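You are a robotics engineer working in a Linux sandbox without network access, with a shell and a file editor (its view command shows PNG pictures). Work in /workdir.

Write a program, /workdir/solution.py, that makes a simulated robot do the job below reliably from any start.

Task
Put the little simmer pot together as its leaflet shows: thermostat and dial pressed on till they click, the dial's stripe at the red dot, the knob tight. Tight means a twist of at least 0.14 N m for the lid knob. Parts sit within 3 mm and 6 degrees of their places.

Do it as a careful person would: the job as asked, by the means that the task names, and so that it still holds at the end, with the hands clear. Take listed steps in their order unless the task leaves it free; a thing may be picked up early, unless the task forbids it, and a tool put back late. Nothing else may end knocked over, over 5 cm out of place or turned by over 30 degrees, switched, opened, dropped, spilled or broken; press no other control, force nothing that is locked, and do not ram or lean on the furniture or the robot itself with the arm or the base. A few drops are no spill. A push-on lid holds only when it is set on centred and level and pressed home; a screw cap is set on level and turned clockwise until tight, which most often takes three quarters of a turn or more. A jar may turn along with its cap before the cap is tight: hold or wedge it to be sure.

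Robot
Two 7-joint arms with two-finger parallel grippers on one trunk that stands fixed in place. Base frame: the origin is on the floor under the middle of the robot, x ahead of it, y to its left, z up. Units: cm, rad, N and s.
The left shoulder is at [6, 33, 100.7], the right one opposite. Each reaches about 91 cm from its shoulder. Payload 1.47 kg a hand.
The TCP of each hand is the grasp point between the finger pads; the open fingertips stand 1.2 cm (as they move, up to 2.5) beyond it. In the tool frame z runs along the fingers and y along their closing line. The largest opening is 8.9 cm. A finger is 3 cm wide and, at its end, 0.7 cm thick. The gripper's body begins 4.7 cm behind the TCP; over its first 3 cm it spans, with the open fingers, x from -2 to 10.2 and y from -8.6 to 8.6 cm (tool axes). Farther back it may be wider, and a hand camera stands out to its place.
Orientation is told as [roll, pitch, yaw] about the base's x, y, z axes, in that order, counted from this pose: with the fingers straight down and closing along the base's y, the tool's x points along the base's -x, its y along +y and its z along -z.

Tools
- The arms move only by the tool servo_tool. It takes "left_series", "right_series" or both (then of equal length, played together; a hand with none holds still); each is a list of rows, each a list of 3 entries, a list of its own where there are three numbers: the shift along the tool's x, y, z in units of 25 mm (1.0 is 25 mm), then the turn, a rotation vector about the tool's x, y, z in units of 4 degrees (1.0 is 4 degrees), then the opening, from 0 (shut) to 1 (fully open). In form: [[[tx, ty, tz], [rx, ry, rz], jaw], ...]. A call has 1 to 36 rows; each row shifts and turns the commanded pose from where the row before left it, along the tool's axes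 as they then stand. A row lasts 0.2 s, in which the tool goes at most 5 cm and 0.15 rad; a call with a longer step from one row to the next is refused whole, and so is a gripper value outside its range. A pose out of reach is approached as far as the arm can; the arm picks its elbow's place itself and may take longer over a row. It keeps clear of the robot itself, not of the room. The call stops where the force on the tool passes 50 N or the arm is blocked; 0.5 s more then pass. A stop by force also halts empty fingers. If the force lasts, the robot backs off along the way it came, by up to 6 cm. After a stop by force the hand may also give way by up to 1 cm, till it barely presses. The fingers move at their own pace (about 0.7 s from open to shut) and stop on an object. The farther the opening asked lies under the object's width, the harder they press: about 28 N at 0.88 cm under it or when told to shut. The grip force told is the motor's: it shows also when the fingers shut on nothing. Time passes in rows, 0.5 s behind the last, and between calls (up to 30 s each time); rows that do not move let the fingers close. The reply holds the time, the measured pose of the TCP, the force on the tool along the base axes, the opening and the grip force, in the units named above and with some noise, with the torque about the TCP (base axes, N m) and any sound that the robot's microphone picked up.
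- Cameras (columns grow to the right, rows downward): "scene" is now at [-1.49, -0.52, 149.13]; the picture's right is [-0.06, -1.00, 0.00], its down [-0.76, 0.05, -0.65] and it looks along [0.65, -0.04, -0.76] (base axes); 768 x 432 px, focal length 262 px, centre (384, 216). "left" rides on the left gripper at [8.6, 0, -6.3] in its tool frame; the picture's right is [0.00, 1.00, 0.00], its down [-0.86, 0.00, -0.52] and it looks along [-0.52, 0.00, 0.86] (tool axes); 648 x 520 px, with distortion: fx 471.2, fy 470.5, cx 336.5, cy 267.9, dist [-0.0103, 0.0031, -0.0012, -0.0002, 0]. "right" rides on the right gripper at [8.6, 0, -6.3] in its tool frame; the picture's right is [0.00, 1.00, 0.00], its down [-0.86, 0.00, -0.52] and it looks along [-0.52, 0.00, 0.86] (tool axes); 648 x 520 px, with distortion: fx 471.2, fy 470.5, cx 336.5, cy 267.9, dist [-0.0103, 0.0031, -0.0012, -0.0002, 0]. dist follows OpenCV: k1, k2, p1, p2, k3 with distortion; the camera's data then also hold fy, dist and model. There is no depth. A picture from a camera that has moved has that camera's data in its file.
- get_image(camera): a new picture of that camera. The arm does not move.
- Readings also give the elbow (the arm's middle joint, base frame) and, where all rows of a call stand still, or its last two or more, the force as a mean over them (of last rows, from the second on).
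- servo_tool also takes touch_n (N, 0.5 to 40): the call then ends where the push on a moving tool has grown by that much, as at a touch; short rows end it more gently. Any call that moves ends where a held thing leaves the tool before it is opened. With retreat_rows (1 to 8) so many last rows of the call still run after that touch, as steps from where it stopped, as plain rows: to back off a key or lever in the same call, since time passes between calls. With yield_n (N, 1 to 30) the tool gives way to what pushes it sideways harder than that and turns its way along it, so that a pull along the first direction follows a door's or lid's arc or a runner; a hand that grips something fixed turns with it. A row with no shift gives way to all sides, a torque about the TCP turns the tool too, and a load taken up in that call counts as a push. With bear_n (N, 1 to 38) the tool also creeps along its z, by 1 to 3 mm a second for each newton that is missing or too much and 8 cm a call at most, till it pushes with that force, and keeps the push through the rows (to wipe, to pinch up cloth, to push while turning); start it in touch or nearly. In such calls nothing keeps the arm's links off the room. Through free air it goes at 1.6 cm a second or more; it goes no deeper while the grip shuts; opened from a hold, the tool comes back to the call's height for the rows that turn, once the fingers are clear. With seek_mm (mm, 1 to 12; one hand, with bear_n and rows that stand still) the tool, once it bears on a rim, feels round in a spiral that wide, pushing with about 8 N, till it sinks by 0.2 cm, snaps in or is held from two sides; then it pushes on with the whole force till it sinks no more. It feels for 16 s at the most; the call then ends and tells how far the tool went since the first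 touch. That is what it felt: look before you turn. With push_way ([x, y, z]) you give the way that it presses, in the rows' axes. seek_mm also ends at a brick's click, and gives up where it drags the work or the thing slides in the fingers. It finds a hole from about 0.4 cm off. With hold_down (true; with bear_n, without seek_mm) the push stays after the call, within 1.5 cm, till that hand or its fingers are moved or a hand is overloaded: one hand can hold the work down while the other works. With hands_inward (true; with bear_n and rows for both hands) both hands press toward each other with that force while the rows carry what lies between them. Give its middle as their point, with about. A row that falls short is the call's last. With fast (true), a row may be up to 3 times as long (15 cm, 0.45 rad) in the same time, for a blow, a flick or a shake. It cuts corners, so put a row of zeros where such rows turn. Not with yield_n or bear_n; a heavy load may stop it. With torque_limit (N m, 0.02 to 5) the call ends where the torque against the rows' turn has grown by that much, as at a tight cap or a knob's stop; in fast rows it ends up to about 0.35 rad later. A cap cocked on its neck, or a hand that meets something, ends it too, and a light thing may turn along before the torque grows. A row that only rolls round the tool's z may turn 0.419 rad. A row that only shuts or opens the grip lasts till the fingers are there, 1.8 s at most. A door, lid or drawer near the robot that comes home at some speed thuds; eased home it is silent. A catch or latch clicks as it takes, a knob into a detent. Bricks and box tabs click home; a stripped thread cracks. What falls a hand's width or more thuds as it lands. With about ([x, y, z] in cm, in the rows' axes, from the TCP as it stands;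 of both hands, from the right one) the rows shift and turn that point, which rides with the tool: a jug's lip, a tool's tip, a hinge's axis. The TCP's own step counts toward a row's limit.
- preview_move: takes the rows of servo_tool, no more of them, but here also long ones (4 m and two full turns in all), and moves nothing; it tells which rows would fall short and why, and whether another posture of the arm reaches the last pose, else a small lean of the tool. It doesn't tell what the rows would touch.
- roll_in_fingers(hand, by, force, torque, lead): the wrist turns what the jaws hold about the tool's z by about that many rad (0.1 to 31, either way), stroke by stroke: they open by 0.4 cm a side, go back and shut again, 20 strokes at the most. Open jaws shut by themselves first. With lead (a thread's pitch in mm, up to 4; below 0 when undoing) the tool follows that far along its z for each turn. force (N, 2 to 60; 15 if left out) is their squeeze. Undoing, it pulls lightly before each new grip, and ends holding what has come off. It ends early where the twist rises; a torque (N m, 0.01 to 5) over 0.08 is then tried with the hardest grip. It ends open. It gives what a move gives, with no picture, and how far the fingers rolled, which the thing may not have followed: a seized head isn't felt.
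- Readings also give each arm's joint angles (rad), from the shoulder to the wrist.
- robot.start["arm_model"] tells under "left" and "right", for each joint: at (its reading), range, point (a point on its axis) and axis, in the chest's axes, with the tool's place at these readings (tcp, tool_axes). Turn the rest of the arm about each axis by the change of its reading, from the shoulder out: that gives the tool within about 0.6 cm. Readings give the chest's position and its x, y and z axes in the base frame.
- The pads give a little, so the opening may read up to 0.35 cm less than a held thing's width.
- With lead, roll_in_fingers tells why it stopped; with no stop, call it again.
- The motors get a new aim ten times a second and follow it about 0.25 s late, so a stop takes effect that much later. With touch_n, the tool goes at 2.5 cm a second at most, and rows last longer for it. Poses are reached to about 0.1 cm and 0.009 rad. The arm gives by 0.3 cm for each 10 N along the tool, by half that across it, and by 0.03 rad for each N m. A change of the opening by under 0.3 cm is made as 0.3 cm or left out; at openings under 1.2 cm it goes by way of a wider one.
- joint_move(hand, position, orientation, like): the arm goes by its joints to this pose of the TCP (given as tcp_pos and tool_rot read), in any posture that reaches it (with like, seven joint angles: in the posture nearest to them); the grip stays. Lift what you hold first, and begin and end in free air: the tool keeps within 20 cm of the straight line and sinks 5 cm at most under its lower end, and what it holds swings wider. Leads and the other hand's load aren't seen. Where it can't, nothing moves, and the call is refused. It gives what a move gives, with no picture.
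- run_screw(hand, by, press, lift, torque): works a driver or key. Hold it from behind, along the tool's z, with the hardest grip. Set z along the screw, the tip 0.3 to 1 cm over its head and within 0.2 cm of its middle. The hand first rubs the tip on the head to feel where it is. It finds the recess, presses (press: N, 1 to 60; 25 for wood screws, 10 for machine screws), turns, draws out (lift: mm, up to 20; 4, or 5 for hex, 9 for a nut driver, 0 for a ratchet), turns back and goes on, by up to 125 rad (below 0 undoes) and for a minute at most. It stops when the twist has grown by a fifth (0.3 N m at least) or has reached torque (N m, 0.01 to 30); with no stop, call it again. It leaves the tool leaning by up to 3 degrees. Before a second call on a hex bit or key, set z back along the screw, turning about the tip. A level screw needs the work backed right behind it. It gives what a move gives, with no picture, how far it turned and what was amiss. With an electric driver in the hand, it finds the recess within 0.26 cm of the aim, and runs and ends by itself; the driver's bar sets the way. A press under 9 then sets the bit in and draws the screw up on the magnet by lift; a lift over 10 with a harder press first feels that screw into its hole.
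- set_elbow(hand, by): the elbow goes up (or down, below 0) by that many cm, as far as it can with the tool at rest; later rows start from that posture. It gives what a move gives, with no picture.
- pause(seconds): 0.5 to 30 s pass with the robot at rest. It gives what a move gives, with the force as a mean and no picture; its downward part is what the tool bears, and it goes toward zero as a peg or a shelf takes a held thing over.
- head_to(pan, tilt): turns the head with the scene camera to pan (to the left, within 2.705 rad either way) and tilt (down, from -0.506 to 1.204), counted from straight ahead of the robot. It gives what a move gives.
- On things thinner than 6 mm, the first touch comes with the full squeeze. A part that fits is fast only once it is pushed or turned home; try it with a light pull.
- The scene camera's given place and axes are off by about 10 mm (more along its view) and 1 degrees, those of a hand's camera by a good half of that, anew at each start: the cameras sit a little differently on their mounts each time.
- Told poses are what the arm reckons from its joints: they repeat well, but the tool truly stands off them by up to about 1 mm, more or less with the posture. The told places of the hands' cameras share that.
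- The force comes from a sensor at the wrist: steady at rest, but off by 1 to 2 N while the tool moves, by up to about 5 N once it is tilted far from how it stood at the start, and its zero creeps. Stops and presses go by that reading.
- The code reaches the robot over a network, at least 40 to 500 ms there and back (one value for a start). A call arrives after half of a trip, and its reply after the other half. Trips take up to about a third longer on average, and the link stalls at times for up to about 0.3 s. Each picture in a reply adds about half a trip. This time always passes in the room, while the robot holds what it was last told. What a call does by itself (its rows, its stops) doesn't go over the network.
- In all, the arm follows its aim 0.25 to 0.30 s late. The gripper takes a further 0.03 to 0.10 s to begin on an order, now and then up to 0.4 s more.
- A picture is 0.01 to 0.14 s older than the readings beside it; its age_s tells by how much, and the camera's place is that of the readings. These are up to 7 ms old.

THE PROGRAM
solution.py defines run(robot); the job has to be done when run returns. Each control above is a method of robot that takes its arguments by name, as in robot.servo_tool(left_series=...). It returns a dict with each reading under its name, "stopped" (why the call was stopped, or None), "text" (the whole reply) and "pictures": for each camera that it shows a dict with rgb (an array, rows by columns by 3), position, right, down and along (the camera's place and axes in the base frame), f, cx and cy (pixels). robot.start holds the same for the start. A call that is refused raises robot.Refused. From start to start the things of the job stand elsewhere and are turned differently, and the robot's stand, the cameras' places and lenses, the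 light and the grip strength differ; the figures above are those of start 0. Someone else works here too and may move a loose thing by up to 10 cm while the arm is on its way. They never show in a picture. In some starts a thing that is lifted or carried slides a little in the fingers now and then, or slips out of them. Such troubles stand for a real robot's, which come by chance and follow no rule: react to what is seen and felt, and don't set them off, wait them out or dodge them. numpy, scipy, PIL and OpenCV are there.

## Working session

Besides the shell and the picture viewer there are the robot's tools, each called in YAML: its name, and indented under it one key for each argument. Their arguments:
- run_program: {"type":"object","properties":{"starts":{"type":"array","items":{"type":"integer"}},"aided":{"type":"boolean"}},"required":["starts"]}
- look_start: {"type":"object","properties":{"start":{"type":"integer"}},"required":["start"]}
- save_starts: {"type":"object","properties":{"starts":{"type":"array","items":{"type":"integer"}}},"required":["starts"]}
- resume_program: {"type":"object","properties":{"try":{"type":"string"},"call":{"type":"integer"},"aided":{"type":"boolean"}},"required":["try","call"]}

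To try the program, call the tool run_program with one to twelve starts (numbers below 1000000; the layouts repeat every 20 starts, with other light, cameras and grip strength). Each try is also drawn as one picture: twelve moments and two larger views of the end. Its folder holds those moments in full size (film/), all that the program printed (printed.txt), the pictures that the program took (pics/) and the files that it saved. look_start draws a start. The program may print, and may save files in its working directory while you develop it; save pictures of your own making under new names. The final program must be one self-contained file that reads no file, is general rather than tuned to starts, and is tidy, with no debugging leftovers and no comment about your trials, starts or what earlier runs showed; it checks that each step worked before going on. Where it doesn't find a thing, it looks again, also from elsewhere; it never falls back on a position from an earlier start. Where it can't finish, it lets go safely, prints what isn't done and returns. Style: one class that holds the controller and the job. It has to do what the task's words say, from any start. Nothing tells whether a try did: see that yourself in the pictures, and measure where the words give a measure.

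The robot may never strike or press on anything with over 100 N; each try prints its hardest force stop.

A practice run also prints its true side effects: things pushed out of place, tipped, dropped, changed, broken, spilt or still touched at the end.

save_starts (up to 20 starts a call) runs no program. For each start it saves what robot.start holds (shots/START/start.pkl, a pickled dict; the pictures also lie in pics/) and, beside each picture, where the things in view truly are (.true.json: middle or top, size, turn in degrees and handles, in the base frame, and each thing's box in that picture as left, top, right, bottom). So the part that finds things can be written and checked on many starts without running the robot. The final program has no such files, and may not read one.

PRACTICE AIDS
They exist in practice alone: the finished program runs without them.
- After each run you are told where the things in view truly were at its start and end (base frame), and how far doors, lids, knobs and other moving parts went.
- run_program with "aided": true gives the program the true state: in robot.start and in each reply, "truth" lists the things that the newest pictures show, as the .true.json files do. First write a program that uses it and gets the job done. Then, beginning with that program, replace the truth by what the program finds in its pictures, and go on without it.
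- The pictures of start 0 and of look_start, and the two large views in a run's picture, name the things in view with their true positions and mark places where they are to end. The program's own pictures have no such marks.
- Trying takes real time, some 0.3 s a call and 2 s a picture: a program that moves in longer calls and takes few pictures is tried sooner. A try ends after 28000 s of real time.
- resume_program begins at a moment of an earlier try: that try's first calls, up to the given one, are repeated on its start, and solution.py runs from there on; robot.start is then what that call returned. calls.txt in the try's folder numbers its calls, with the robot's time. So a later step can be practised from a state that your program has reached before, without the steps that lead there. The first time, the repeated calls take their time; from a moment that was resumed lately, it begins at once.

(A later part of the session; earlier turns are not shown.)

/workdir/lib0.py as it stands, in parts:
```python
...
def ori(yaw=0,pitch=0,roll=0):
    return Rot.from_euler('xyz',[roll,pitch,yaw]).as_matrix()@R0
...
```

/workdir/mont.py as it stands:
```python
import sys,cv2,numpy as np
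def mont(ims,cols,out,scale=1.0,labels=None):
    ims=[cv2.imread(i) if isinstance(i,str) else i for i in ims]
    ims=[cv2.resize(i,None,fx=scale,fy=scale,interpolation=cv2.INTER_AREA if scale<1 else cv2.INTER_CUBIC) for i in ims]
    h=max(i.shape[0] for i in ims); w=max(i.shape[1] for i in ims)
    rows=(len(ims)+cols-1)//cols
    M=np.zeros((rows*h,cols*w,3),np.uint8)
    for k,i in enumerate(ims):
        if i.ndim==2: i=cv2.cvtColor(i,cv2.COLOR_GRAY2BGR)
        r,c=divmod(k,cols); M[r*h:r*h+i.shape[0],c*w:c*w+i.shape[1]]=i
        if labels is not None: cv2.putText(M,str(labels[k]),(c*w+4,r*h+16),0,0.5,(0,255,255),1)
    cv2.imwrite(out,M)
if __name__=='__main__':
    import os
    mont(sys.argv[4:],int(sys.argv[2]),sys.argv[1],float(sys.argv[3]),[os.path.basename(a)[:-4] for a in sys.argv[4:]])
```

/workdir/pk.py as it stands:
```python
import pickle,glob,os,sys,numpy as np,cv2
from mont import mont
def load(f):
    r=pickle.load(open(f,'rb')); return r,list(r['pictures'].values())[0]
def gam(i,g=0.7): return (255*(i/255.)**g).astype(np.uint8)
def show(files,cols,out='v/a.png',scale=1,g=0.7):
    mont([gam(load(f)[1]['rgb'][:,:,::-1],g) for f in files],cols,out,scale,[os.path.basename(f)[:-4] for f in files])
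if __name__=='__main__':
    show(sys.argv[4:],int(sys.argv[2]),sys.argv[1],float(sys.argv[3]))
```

View /workdir/v/a.png

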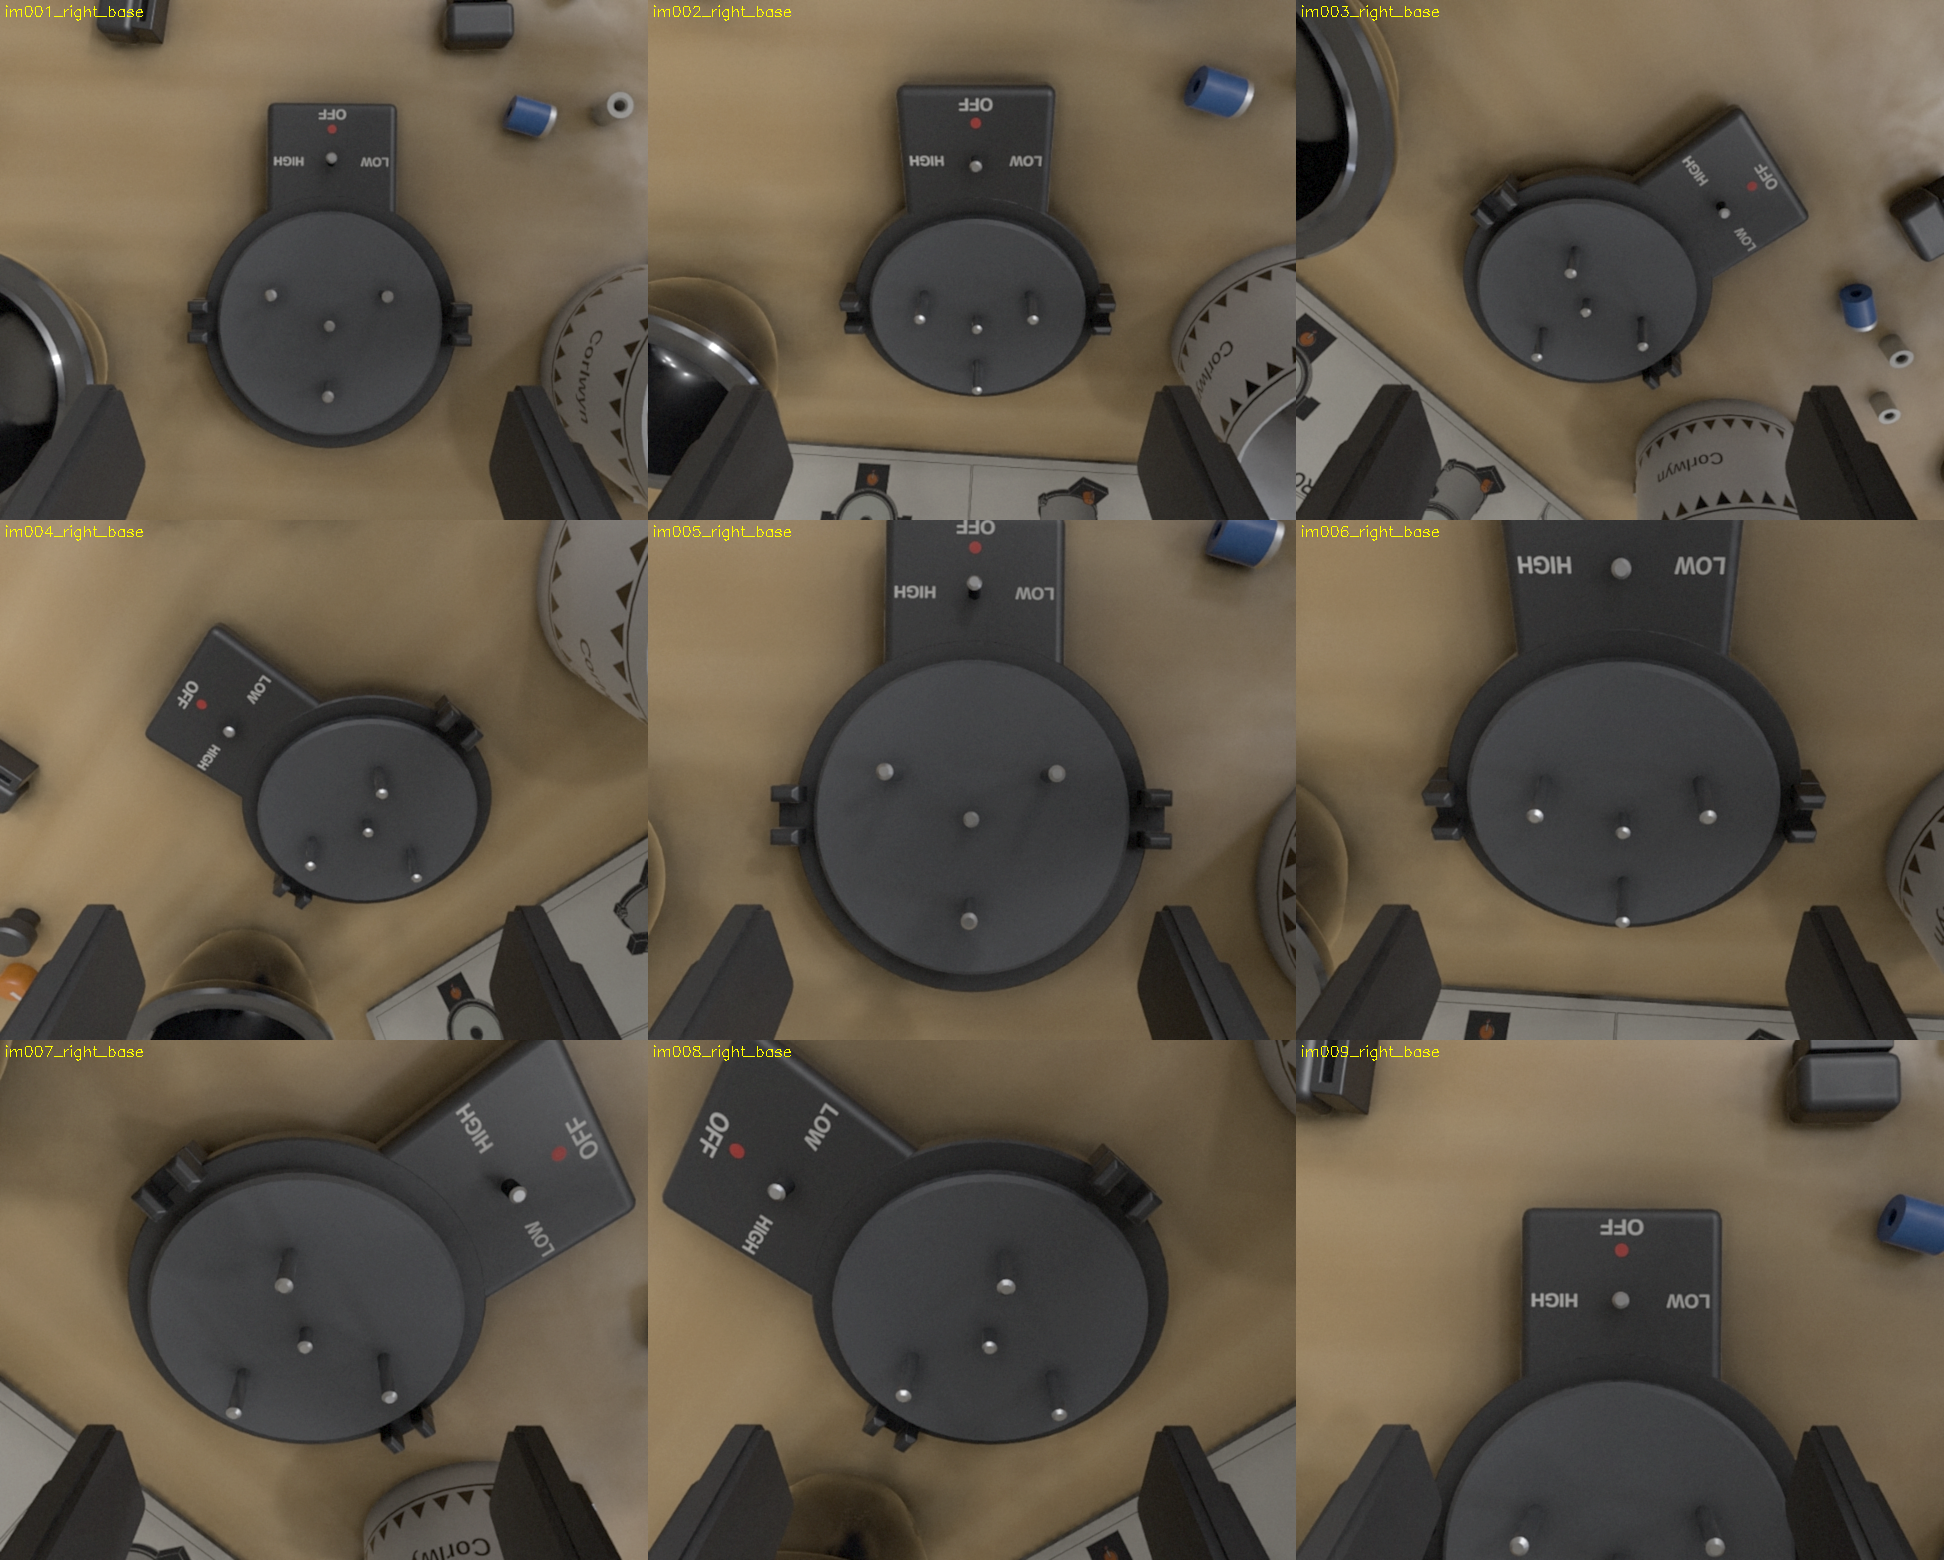

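View /workdir/v/b.png

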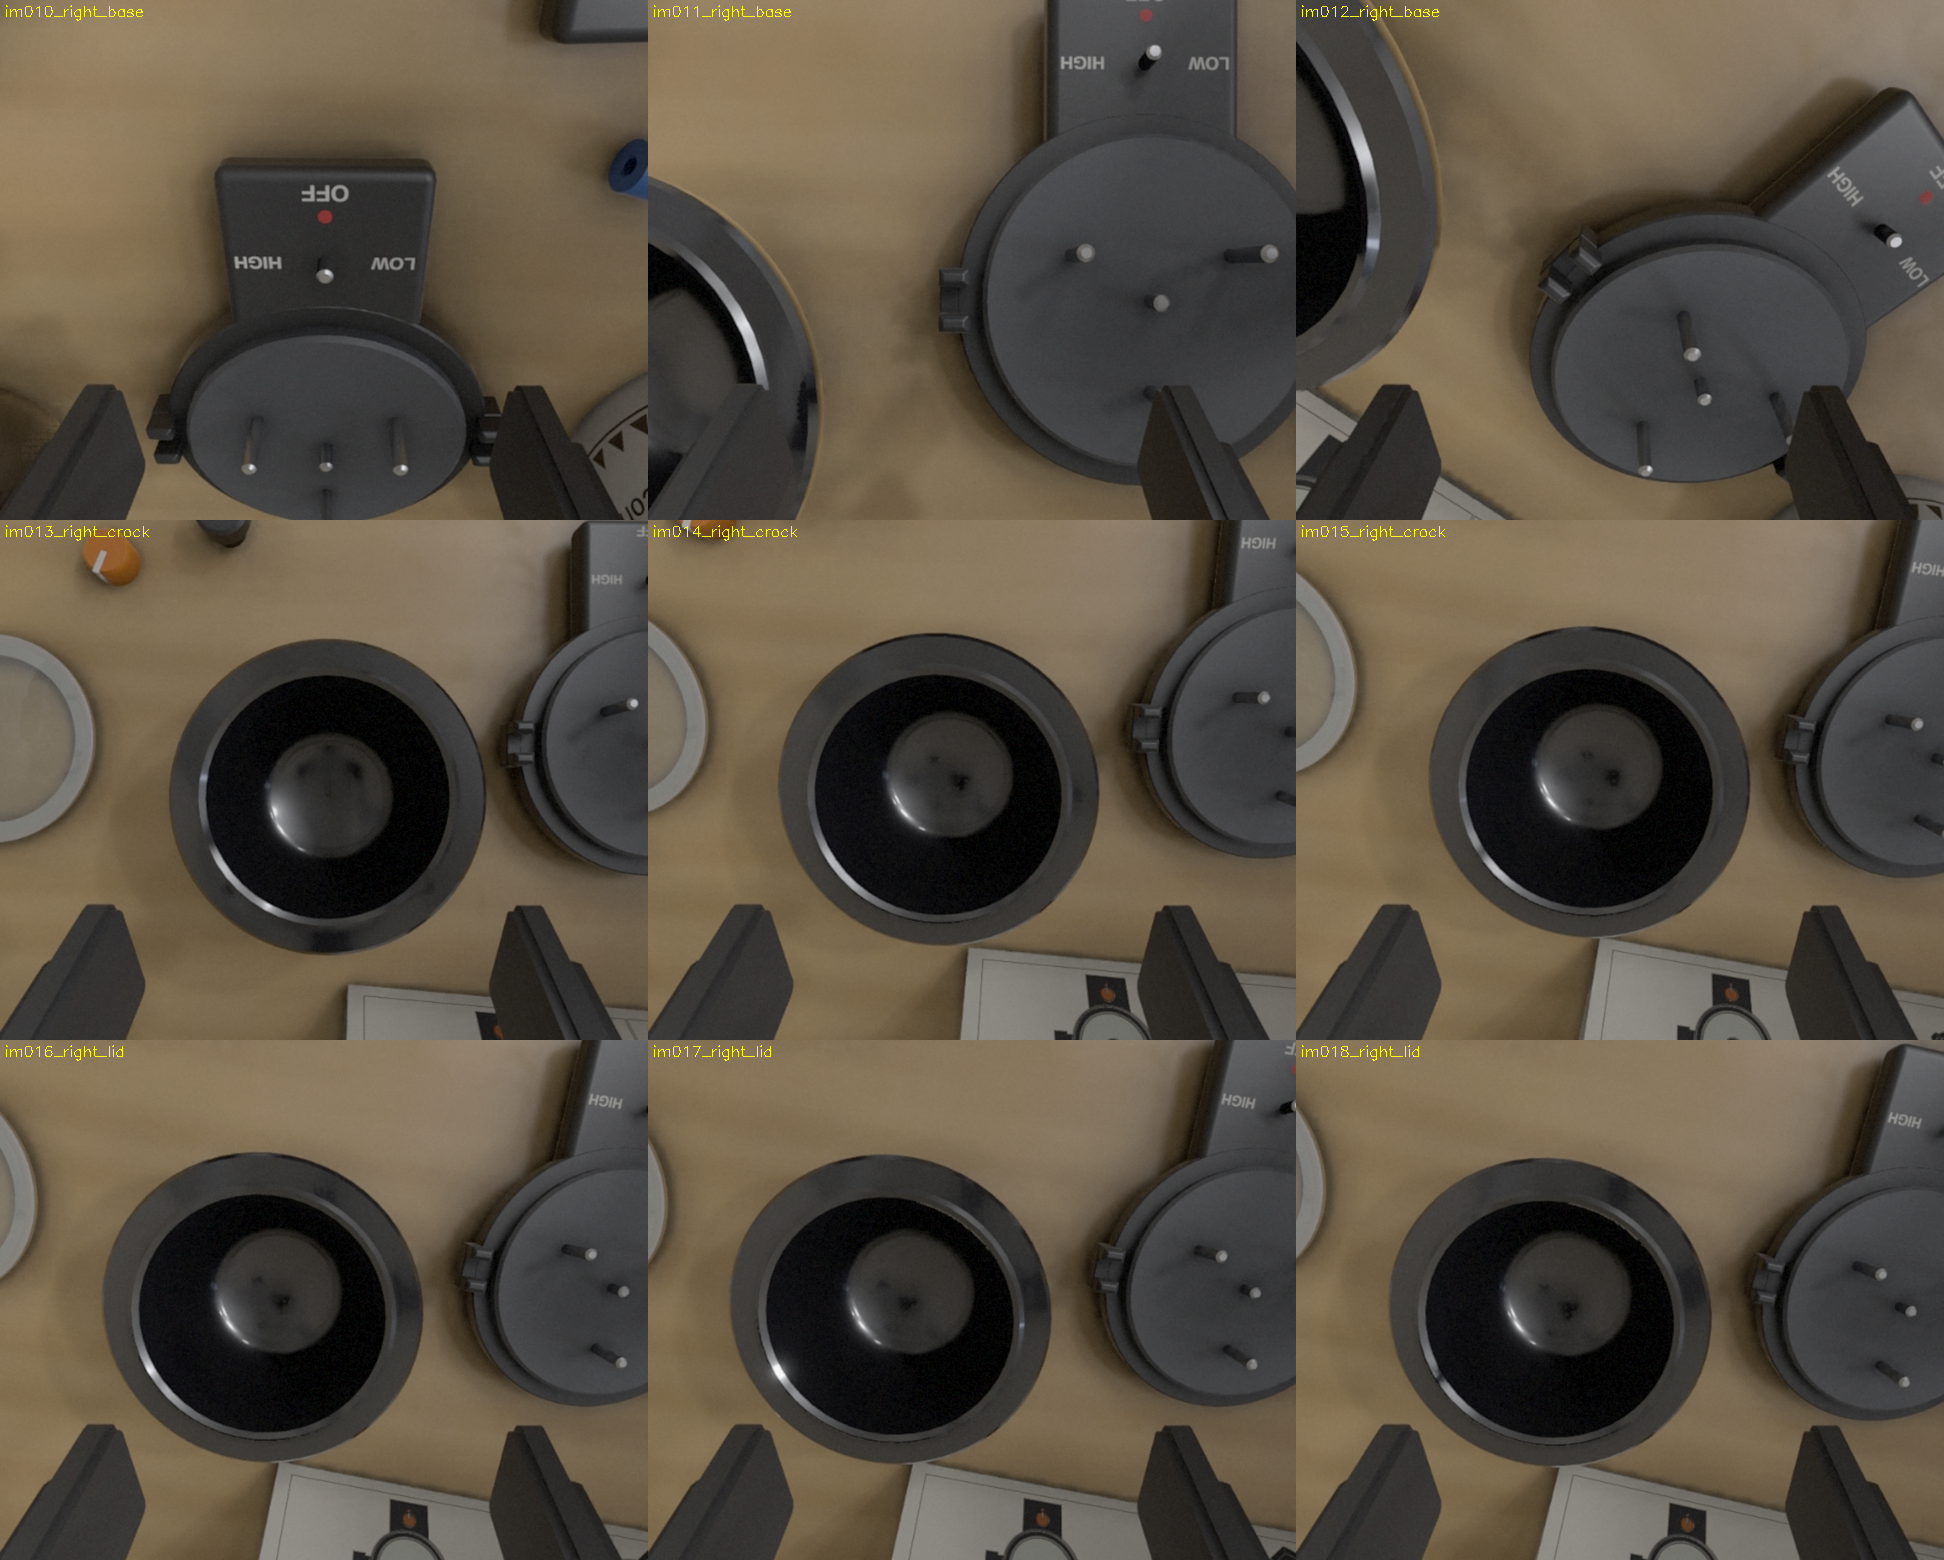

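```bash
cd /workdir; cut -c1-230 runs/004_start7/printed.txt | head -24; python3 -c "
from pk import *
for f in sorted(glob.glob('runs/004_start7/im0[12]*.pkl'))[:1]:
    print(load(f)[0].keys())
"
```

```text
left move [ 40.  35. 105.] err [-0.01  0.   -0.01] [-0.004  0.002  0.   ] F [-0.5, -0.2, 0.4] t 1.6 q [0.958, -0.707, -0.738, 2.225, -0.45, 1.489, -2.749]
right move [52.85  0.2  93.98] err [ 0.03 -0.04  0.11] [-0.002 -0.002  0.003] F [0.9, 0.4, 0.8] t 4.7 q [0.489, 0.923, 0.024, 0.742, 0.248, 1.946, -2.601]
right move [43.44  0.2  93.61] err [-0.01  0.12 -0.09] [-0.003  0.    -0.007] F [0.3, -0.1, 0.1] t 7.1 q [0.721, 0.136, 0.009, 1.97, -0.003, 1.038, -2.405]
right move [45.47 -4.   93.61] err [ 0.04 -0.06 -0.  ] [0.    0.004 0.008] F [0.3, 0.0, 0.0] t 11.2 q [-0.616, 1.084, 1.744, 1.929, -1.054, 1.55, -2.7]
right move [45.47  4.4  93.61] err [-0.03  0.01 -0.01] [ 0.002 -0.002 -0.007] F [0.0, 0.0, -0.1] t 14.8 q [-0.307, 0.805, 1.429, 1.738, -0.822, 1.351, -0.944]
right move [54.87  0.2  85.97] err [0.1  0.   0.05] [0.008 0.001 0.003] F [1.4, 0.0, 0.8] t 17.2 q [0.126, 1.312, 1.25, 0.689, -0.761, 1.948, -2.297]
right move [49.58  0.2  86.76] err [-0.03 -0.05 -0.01] [-0.005 -0.005 -0.004] F [0.4, -0.3, -0.1] t 18.9 q [-0.398, 1.016, 1.431, 1.787, -1.051, 1.344, -1.85]
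right move [50.04 -0.76 86.76] err [-0.04  0.03 -0.06] [0.001 0.002 0.004] F [-0.3, 0.4, 0.0] t 21.2 q [-0.435, 1.127, 1.517, 1.785, -1.145, 1.429, -2.737]
right move [50.04  1.16 86.76] err [ 0.03  0.1  -0.02] [-0.005  0.003 -0.   ] F [0.1, 0.1, 0.3] t 24.6 q [-0.325, 0.923, 1.319, 1.744, -0.941, 1.272, -1.007]
right move [46.88  0.2  83.97] err [-0.08 -0.03 -0.11] [ 0.004  0.001 -0.001] F [0.4, 0.5, 0.3] t 27.1 q [-0.22, 1.269, 1.375, 1.379, -0.75, 1.689, -2.037]
right move [42.09  0.2  84.91] err [0.07 0.   0.1 ] [ 0.    -0.002  0.   ] F [-0.2, 0.0, 0.3] t 28.9 q [-0.492, 1.018, 1.511, 2.037, -1.087, 1.286, -1.684]
right move [54.87 -6.8  84.97] err [ 0.04 -0.03 -0.09] [ 0.     0.003 -0.003] F [1.0, 0.0, 0.5] t 30.7 q [-0.18, 1.274, 1.312, 1.056, -0.778, 1.866, -2.265]
STOP stopped in row 8 (right hand): the arm was blocked (forearm on something outside); the commanded pose is now the measured one
right move [50.04 -7.76 85.76] err [0.65 1.65 0.04] [-0.034  0.071 -0.118] F [0.1, 0.2, 0.0] t 34.0 q [-0.546, 1.161, 1.534, 1.812, -1.121, 1.497, -2.697]
right move [ 58.76 -18.6   93.18] err [-0.03 -0.09 -0.03] [ 0.003  0.003 -0.002] F [1.6, 0.0, 0.8] t 36.5 q [-0.255, 1.15, 1.272, 0.845, -0.747, 2.094, -2.501]
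STOP stopped in row 3 (right hand): the arm was blocked (forearm on something outside); the commanded pose is now the measured one
right move [ 51.93 -18.6   93.53] err [ 4.27  1.72 -0.06] [-0.005  0.337  0.01 ] F [0.6, 0.1, 0.4] t 38.7 q [-0.548, 1.04, 1.44, 1.377, -0.787, 1.798, -2.335]
STOP stopped in row 3 (right hand): the arm was blocked (forearm on something outside); the commanded pose is now the measured one
right move [ 52.98 -20.77  93.53] err [2.92 3.7  0.08] [-0.14   0.274 -0.782] F [0.4, 0.0, 0.2] t 40.0 q [-0.585, 1.03, 1.47, 1.435, -0.817, 1.775, -2.417]
STOP stopped in row 2 (right hand): the arm was blocked (forearm on something outside); the commanded pose is now the measured one
right move [ 55.27 -39.4   87.58] err [ 0.27 23.68  6.03] [ 0.03  -0.232  0.126] F [0.7, 0.2, 0.5] t 41.9 q [-0.552, 1.03, 1.461, 1.422, -0.806, 1.777, -2.416]
STOP stopped in row 2 (right hand): the arm was blocked (forearm on something outside); the commanded pose is now the measured one
right move [ 48.94 -39.4   88.08] err [ 6.2  24.55  5.48] [-0.002  0.294  0.129] F [0.7, 0.1, 0.5] t 43.9 q [-0.555, 1.021, 1.464, 1.452, -0.803, 1.751, -2.396]
STOP stopped in row 2 (right hand): the arm was blocked (forearm on something outside); the commanded pose is now the measured one
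dict_keys(['stopped', 'text', 'taken', 'truth', 'pictures'])
```

View /workdir/runs/004_start7/film.png

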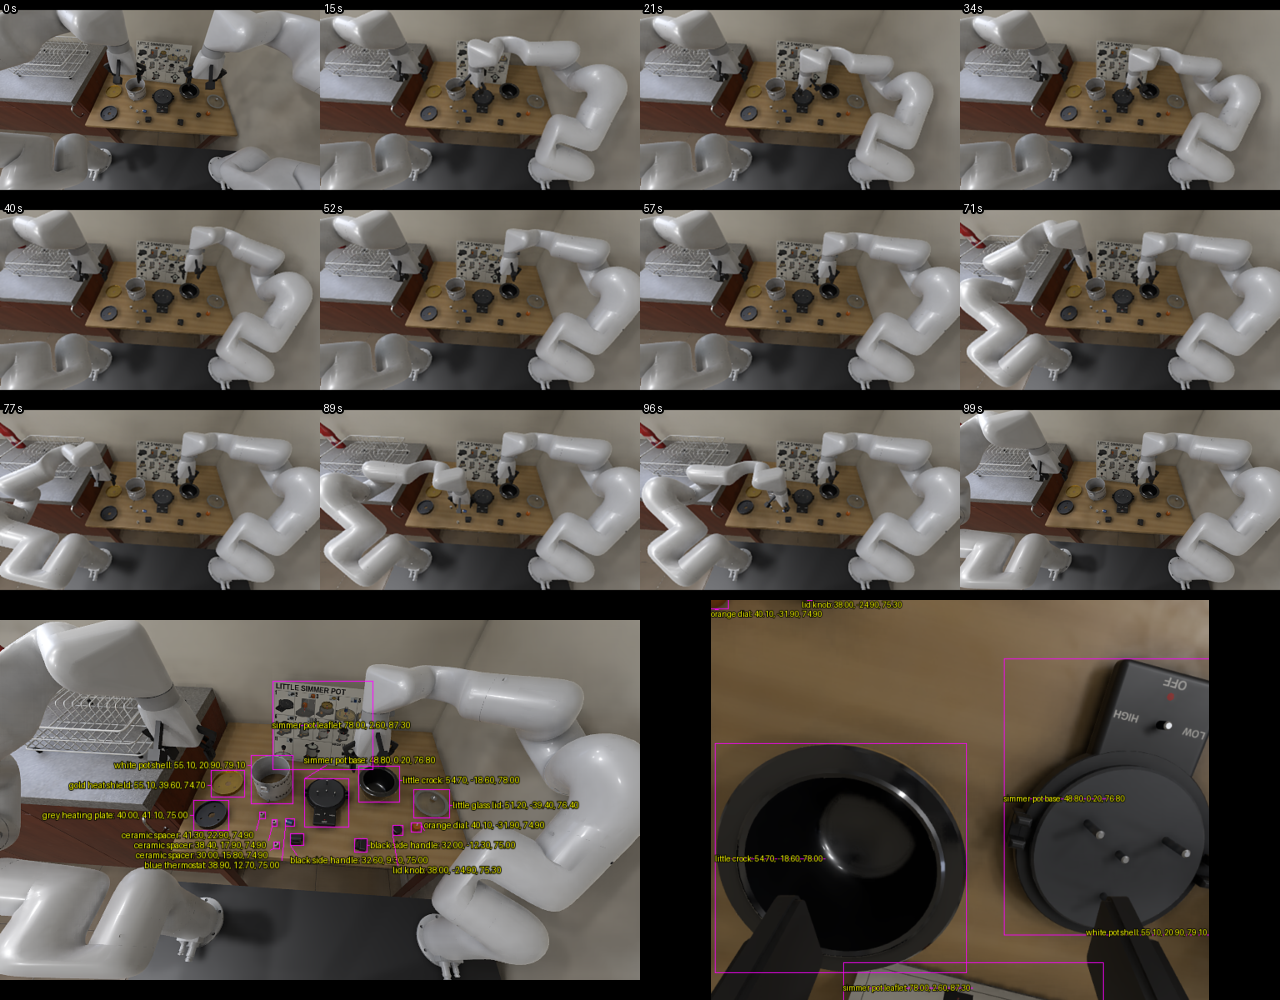

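```bash
cd /workdir; python3 pk.py v/a.png 3 0.8 runs/004_start7/im0{29,30,31,32,33,34,35,38,40}*.pkl; python3 - <<'E'
import pickle,numpy as np
from lib0 import *
np.set_printoptions(precision=4,suppress=True)
for s in range(8):
    d=pickle.load(open(f'shots/{s}/start.pkl','rb'))
    for h in ('left','right'):
        r=d[h+'_tool_rot'];R=ori(r[2],r[1],r[0]);p=np.array(d[h+'_tcp_pos']);c=d['pictures'][h]
        A=np.array(d['arm_model'][h]['tool_axes']).T
        print(s,h,R.T@(c['position']-p),R.T@c['along'],R.T@c['right'],A.T@c['along'],np.array(d['arm_model'][h]['tcp'])+[0,0,100.7]-p)
E
```

```text
0 left [ 8.73  0.06 -6.28] [-0.5173 -0.0011  0.8558] [-0.0003  1.      0.0011] [-0.5168 -0.001   0.8561] [-0.01  0.05  0.  ]
0 right [ 8.55    0.0029 -6.28  ] [-0.5169 -0.0005  0.856 ] [0.0007 1.     0.0009] [-0.5169 -0.001   0.856 ] [0.01 0.02 0.01]
1 left [ 8.4674  0.0574 -6.3171] [-0.5158 -0.0001  0.8566] [-0.0001  1.      0.0001] [-0.5166 -0.0007  0.8561] [-0.01  0.    0.01]
1 right [ 8.69 -0.05 -6.24] [-0.5161 -0.0013  0.8565] [0.0004 1.     0.0017] [-0.5167 -0.0009  0.8561] [ 0.    0.01 -0.02]
2 left [ 8.68   -0.0774 -6.3002] [-0.5169 -0.0016  0.8561] [0.     1.     0.0019] [-0.5172 -0.0006  0.8559] [-0.02  0.02  0.  ]
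2 right [ 8.58  0.05 -6.28] [-0.5173 -0.0002  0.8558] [0.0001 1.     0.0003] [-0.5172 -0.0006  0.8559] [0.02 0.01 0.01]
3 left [ 8.72  0.04 -6.27] [-0.5178 -0.0009  0.8555] [-0.0012  1.      0.0003] [-0.5174 -0.0008  0.8558] [ 0.01  0.01 -0.01]
3 right [ 8.56 -0.02 -6.3 ] [-0.5169 -0.0012  0.856 ] [-0.0013  1.      0.0007] [-0.5176 -0.0007  0.8556] [0.   0.   0.02]
4 left [ 8.53 -0.04 -6.28] [-0.5179  0.0001  0.8554] [0.0011 1.     0.0005] [-0.5177  0.0001  0.8555] [0. 0. 0.]
4 right [ 8.55 -0.01 -6.09] [-0.5184  0.0009  0.8551] [ 0.0016  1.     -0.0002] [-0.5178  0.0004  0.8555] [ 0.01 -0.02 -0.02]
5 left [ 8.6798 -0.0974 -6.3   ] [-0.5171  0.0002  0.8559] [-0.0005  1.     -0.0005] [-0.5176 -0.0001  0.8556] [0. 0. 0.]
5 right [ 8.59  0.06 -6.26] [-0.5175  0.      0.8556] [-0.0012  1.     -0.0008] [-0.5177  0.0001  0.8555] [ 0.02  0.01 -0.01]
6 left [ 8.7228 -0.0726 -6.3026] [-0.5181 -0.      0.8554] [0.0015 1.     0.0009] [-0.5173  0.0003  0.8559] [0.01 0.01 0.03]
6 right [ 8.55  0.08 -6.27] [-0.5176  0.0004  0.8556] [0.0009 1.     0.    ] [-0.5174  0.0004  0.8557] [0.01 0.02 0.  ]
7 left [ 8.67 -0.11 -6.27] [-0.5174 -0.0004  0.8557] [-0.0002  1.      0.0003] [-0.5172 -0.0004  0.8558] [0.   0.01 0.  ]
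7 right [ 8.5901  0.0528 -6.28  ] [-0.5176  0.0009  0.8556] [ 0.0004  1.     -0.0009] [-0.5171 -0.0001  0.8559] [ 0.   -0.01  0.  ]
```

View /workdir/v/a.png

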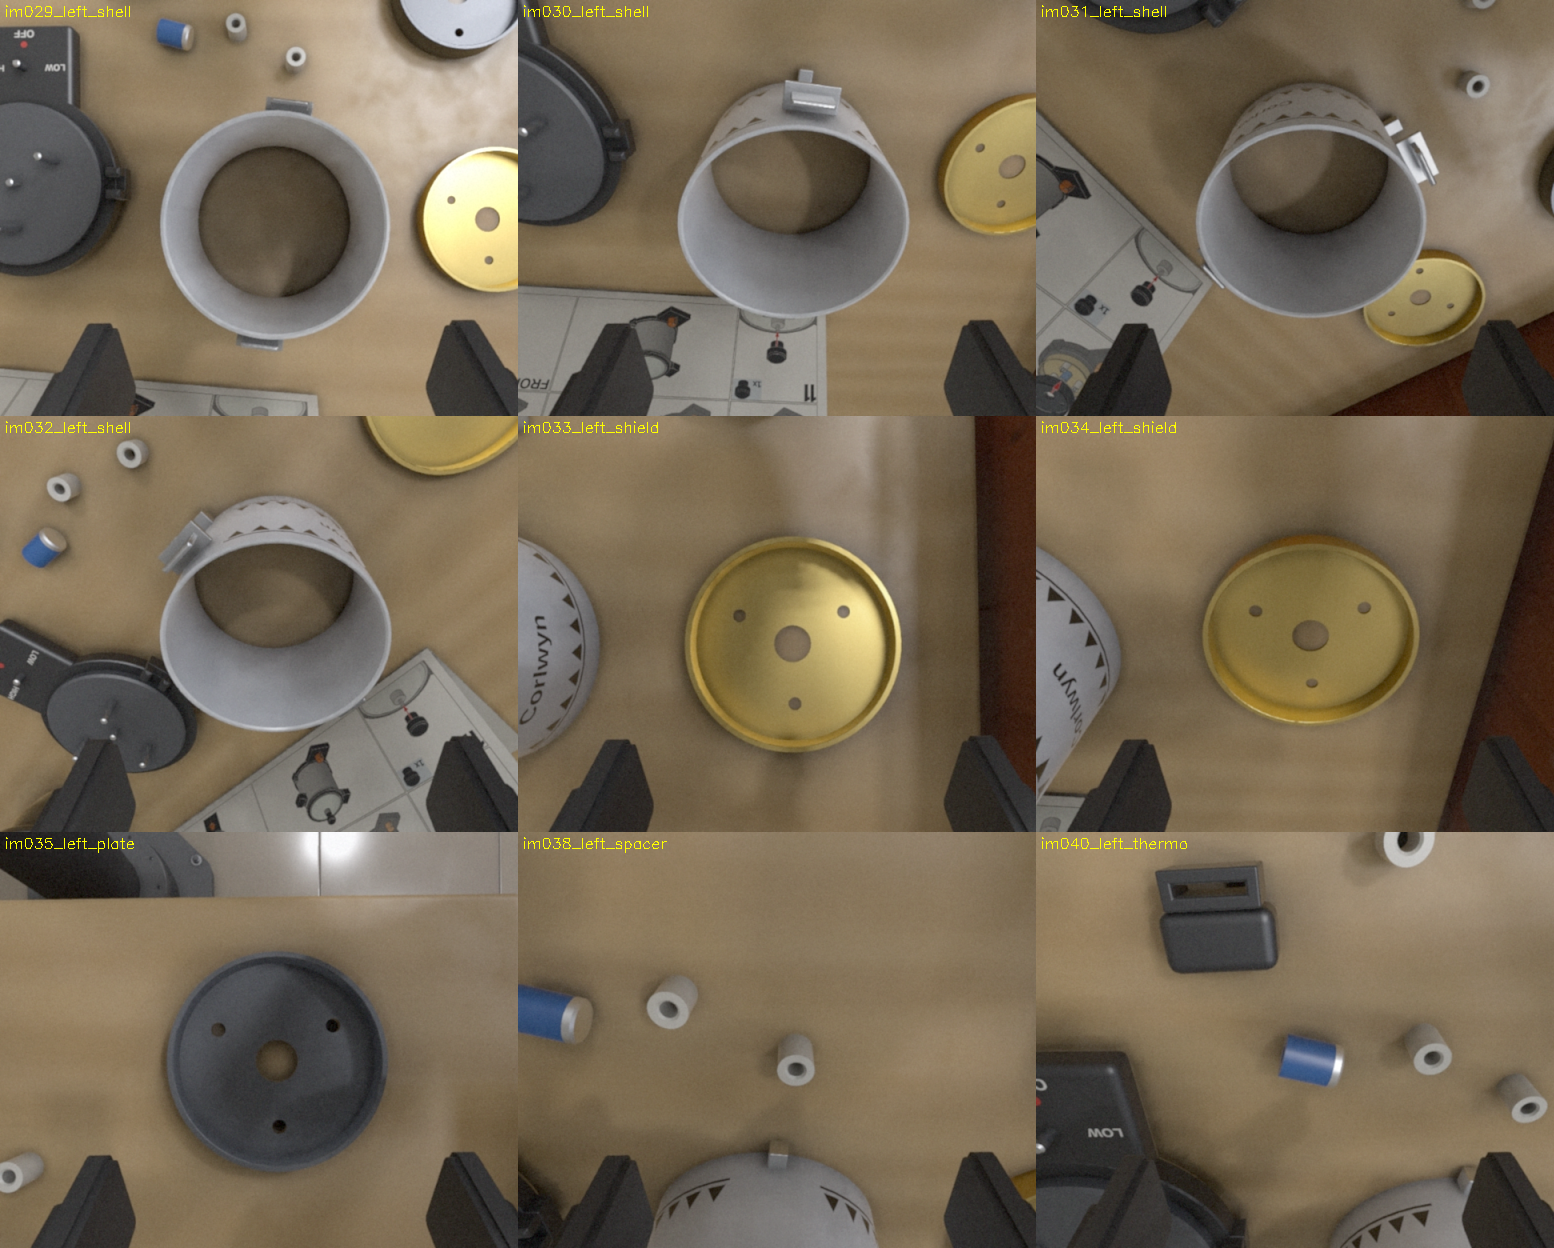

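```bash
cd /workdir; cat > lib1.py <<'E'
import numpy as np, cv2, pickle, time, os
from scipy.spatial.transform import Rotation as Rot
np.set_printoptions(precision=3,suppress=True,linewidth=200)
R0=np.diag([-1.,1,-1])
def ori(yaw=0,pitch=0,roll=0):
    return Rot.from_euler('xyz',[roll,pitch,yaw]).as_matrix()@R0
def wrap(a): return (a+np.pi)%(2*np.pi)-np.pi
class B:
    def __init__(s,robot):
        s.r=robot; s.last=robot.start; s.jaw={'left':1.,'right':1.}; s.n=0; s.truth=robot.start.get('truth')
        s.cmd={}; s.yaw={'left':2.9,'right':-2.9}; s.pitch={}
        for h in s.jaw: s.sync(h)
    def sync(s,h):
        s.cmd[h]=s.pose(h); R=s.cmd[h][1]; y=R[:,1]
        a=np.arctan2(-y[0],y[1]); 
        if h not in s.pitch: s.yaw[h]=s.yaw[h]+wrap(a-s.yaw[h])
        else: s.yaw[h]+=wrap(a-s.yaw[h])
        s.pitch[h]=np.arctan2(R[2,0],-R[2,2])
    def pose(s,h):
        r=s.last[h+'_tool_rot']
        return np.array(s.last[h+'_tcp_pos'],float),ori(r[2],r[1],r[0])
    def move(s,h,p1=None,yaw=None,pitch=None,jaw=None,step=4.0,hold=0,quiet=False,**k):
        p0,R=s.cmd[h]; y0,t0=s.yaw[h],s.pitch[h]
        p1=p0 if p1 is None else np.array(p1,float); yaw=y0 if yaw is None else yaw; pitch=t0 if pitch is None else pitch
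        if jaw is not None: s.jaw[h]=jaw
        n=max(1,int(np.ceil(max(np.linalg.norm(p1-p0)/step,np.hypot(yaw-y0,pitch-t0)/0.135))))
        rows=[];p=p0
        for i in range(1,n+1):
            u=i/n; pn=p0+(p1-p0)*u; Rn=ori(y0+(yaw-y0)*u,t0+(pitch-t0)*u)
            rows.append([(R.T@(pn-p)/2.5).tolist(),(np.degrees(Rot.from_matrix(R.T@Rn).as_rotvec())/4).tolist(),s.jaw[h]]); p,R=pn,Rn
        rows+=[[[0,0,0],[0,0,0],s.jaw[h]]]*hold
        for i in range(0,len(rows),36):
            s.last=s.r.servo_tool(**{h+'_series':rows[i:i+36]},**k)
            if s.last['stopped']: print('STOP',s.last['stopped']); break
        s.cmd[h]=(p,R); s.yaw[h]=yaw; s.pitch[h]=pitch
        pm,Rm=s.pose(h)
        if not quiet: print(h[0],np.round(p1,2),'%.2f %.2f'%(yaw,pitch),'err',np.round(pm-p1,2),np.round(Rot.from_matrix(Rm@R.T).as_rotvec(),3),'F',s.last[h+'_force'],'w',s.last[h+'_width'],'t',s.last['t'],'q',s.last[h+'_joint angles'],'el',s.last[h+'_elbow'])
        if s.last['stopped'] or 'bear_n' in k: s.sync(h)
        return s.last
    def snap(s,c,tag=''):
        r=s.r.get_image(camera=c); s.n+=1
        r['last']={k:v for k,v in s.last.items() if k not in('pictures',)}
        pickle.dump(r,open(f'im{s.n:03d}_{c}_{tag}.pkl','wb'))
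        return r
    def cam_to(s,h,target,dist,yaw=0,pitch=0):
        R=ori(yaw,pitch)
        a=R@np.array([-0.517,0,0.856]); c=np.array(target)-a*dist
        return s.move(h,c-R@np.array([8.6,0,-6.3]),yaw,pitch,hold=2)
E
cat lib1.py > solution.py; cat >> solution.py <<'E'
def run(robot):
    t0=time.time()
    b=B(robot); pi=np.pi
    T={}
    for t in robot.start['truth']: T.setdefault(t['name'],[]).append(np.array(t['centre']))
    b.move('left',[40,35,105],pi/2)
    b.move('right',[40,-20,105],-pi/2)
    def views(h,name,c,d,vs):
        for yaw,pitch in vs:
            b.cam_to(h,c,d,yaw*(1 if h=='left' else -1),pitch); b.snap(h,name)
    c=T['simmer pot base'][0]
    CV=[(0.6,0),(pi/2,0),(pi/2,0.5),(2.4,0),(pi,0),(pi,0.5),(3.9,0),(4.7,0)]
    views('right','base',c,30,CV)
    views('right','base',c+[1,0,0],22,CV[::-1])
    V=[(pi/2,0.54),(pi/2,0),(pi,0),(4.2,0)]
    b.move('right',[45,-15,100],-pi/2)
    views('right','crock',T['little crock'][0]+[0,0,3],26,V[:3]+[(pi,-0.4)])
    views('right','lid',T['little glass lid'][0],21,V[:3]+[(pi/2,-0.4)])
    views('right','knob',T['lid knob'][0],17,V[:2]+[(pi/2,-0.3)])
    views('right','dial',T['orange dial'][0],17,V[:3])
    views('right','handle',T['black side handle'][0],17,V+[(4.2,-0.3)])
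    b.move('right',[40,-30,100],-pi/2,0)
    for w in (1,0.6,0.4,0.25,0.1,0):
        b.move('right',jaw=w,hold=4); b.snap('right','jaw')
    b.move('right',[35,-35,105],jaw=1)
    views('left','base',c,30,CV)
    b.move('left',[40,35,105],pi/2)
    b.snap('scene')
    print(time.time()-t0)
E
```

```text
(no output)
```

run_program:
  starts: [7]
  aided: true

```text
start 7: the program ran to its end; ended at 144 s after 105 calls; force stops 0; side effects: none; picture: runs/005_start7/film.png
truly, at the start (base frame, cm): simmer pot base middle [48.8, 0.2, 76.8], turned -90.0 degrees; gold heat shield middle [55.1, 39.6, 74.7], turned -89.0 degrees; ceramic spacer middle [41.3, 22.9, 74.9], turned -10.0 degrees; ceramic spacer middle [38.4, 17.9, 74.9], turned 4.0 degrees; ceramic spacer middle [30.0, 15.8, 74.9], turned 14.0 degrees; grey heating plate middle [35.3, 37.0, 75.0], turned 152.0 degrees; white pot shell middle [55.1, 20.9, 79.1], turned -8.0 degrees; black side handle middle [32.0, -12.3, 75.0], turned -98.0 degrees; black side handle middle [32.6, 9.3, 75.0], turned 2.0 degrees; little crock middle [54.7, -18.6, 78.0], turned -81.0 degrees; little glass lid middle [51.2, -39.4, 76.4], turned -10.0 degrees; blue thermostat middle [38.9, 12.7, 75.0], turned 74.0 degrees; lid knob middle [38.0, -24.9, 75.3], turned -122.0 degrees; orange dial middle [40.1, -31.9, 74.9], turned 67.0 degrees
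truly, at the end (base frame, cm): simmer pot base middle [48.8, 0.2, 76.8], turned -90.0 degrees; gold heat shield middle [55.1, 39.6, 74.7], turned -89.0 degrees; ceramic spacer middle [41.3, 22.9, 74.9], turned -10.0 degrees; ceramic spacer middle [38.4, 17.9, 74.9], turned 4.0 degrees; ceramic spacer middle [30.0, 15.8, 74.9], turned 14.0 degrees; grey heating plate middle [35.3, 37.0, 75.0], turned 152.0 degrees; white pot shell middle [55.1, 20.9, 79.1], turned -8.0 degrees; black side handle middle [32.0, -12.3, 75.0], turned -98.0 degrees; black side handle middle [32.6, 9.3, 75.0], turned 2.0 degrees; little crock middle [54.7, -18.6, 78.0], turned -81.0 degrees; little glass lid middle [51.2, -39.4, 76.4], turned -10.0 degrees; blue thermostat middle [38.9, 12.7, 75.0], turned 74.0 degrees; lid knob middle [38.0, -24.9, 75.3], turned -122.0 degrees; orange dial middle [40.1, -31.9, 74.9], turned 67.0 degrees
 129.3]
r [ 40. -30. 100.] -1.57 0.00 err [ 0.   -0.02 -0.03] [ 0.002 -0.    -0.003] F [-0.1, -0.1, 0.4] w 2.19 t 111.9 q [0.18, -0.461, -0.08, 2.384, -0.037, 1.216, -1.447] el [-2.11, -34.91, 129.3]
r [ 40. -30. 100.] -1.57 0.00 err [ 0.   -0.02 -0.03] [ 0.002 -0.    -0.003] F [0.0, -0.1, 0.3] w 0.81 t 113.9 q [0.18, -0.461, -0.08, 2.384, -0.037, 1.216, -1.447] el [-2.11, -34.91, 129.3]
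r [ 40. -30. 100.] -1.57 0.00 err [ 0.   -0.02 -0.03] [ 0.002 -0.    -0.003] F [-0.1, -0.1, 0.3] w 0.0 t 116.0 q [0.18, -0.461, -0.08, 2.384, -0.037, 1.215, -1.447] el [-2.11, -34.91, 129.3]
r [ 35. -35. 105.] -1.57 0.00 err [-0.01 -0.05  0.03] [ 0.004 -0.007 -0.002] F [-0.2, 0.0, 0.2] w 8.88 t 117.4 q [0.133, -0.665, -0.15, 2.375, -0.089, 1.421, -1.543] el [-7.8, -35.58, 126.99]
l [43.1  -3.7  96.18] 0.60 0.00 err [-0.17 -0.04  0.02] [ 0.001 -0.002 -0.005] F [-0.3, 0.1, 0.0] w 8.88 t 120.5 q [0.976, 0.176, -0.206, 1.843, 0.038, 1.126, -1.791] el [12.6, 25.09, 128.59]
l [48.8  -6.71 96.18] 1.57 0.00 err [-0.13 -0.04  0.05] [ 0.     0.004 -0.004] F [-0.3, 0.0, 0.4] w 8.88 t 123.3 q [1.035, 0.41, -0.354, 1.539, 0.15, 1.22, -0.92] el [15.8, 20.01, 125.62]
l [48.8   3.43 97.12] 1.57 0.50 err [-0.07 -0.03  0.03] [ 0.001 -0.002 -0.003] F [-0.1, 0.5, -0.1] w 8.88 t 125.3 q [0.827, 0.024, -0.377, 2.101, 0.606, 0.881, -1.484] el [11.2, 30.2, 129.91]
l [53.9  -4.47 96.18] 2.40 0.00 err [-0.11 -0.03  0.01] [ 0.     0.006 -0.002] F [0.0, 0.2, 0.2] w 8.88 t 128.2 q [0.983, 0.52, -0.431, 1.398, 0.222, 1.276, -0.208] el [18.2, 18.7, 123.8]
l [55.71  0.2  96.18] 3.14 0.00 err [-0.1  -0.06  0.1 ] [-0.002  0.005 -0.002] F [-0.2, -0.3, 0.0] w 8.88 t 130.7 q [1.005, 0.489, -0.552, 1.47, 0.265, 1.26, 0.421] el [17.82, 19.5, 124.5]
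l [45.57  0.2  97.12] 3.14 0.50 err [-0.12 -0.05  0.04] [ 0.     0.006 -0.007] F [0.2, 0.1, 0.3] w 8.88 t 132.7 q [1.4, -0.077, -0.592, 2.225, -0.616, 0.716, 1.215] el [9.19, 31.38, 130.2]
l [53.82  4.95 96.18] 3.90 0.00 err [-0.13 -0.07  0.01] [-0.002  0.005 -0.003] F [-0.4, 0.5, 0.4] w 8.88 t 135.3 q [1.133, 0.361, -0.707, 1.684, 0.253, 1.194, 1.119] el [15.12, 21.7, 126.68]
l [48.89  7.11 96.18] 4.70 0.00 err [-0.14 -0.04  0.07] [-0.004  0.002 -0.003] F [0.0, 0.1, 0.5] w 8.88 t 137.8 q [1.321, 0.15, -0.819, 1.929, 0.127, 1.114, 2.005] el [11.68, 26.29, 129.1]
l [ 40.  35. 105.] 1.57 0.00 err [-0.01  0.02  0.09] [ 0.     0.    -0.007] F [-0.4, -0.2, 0.0] w 8.88 t 143.4 q [1.381, -1.035, -0.873, 2.18, -0.73, 1.733, -0.887] el [5.49, 56.8, 118.59]
121.18455219268799
```

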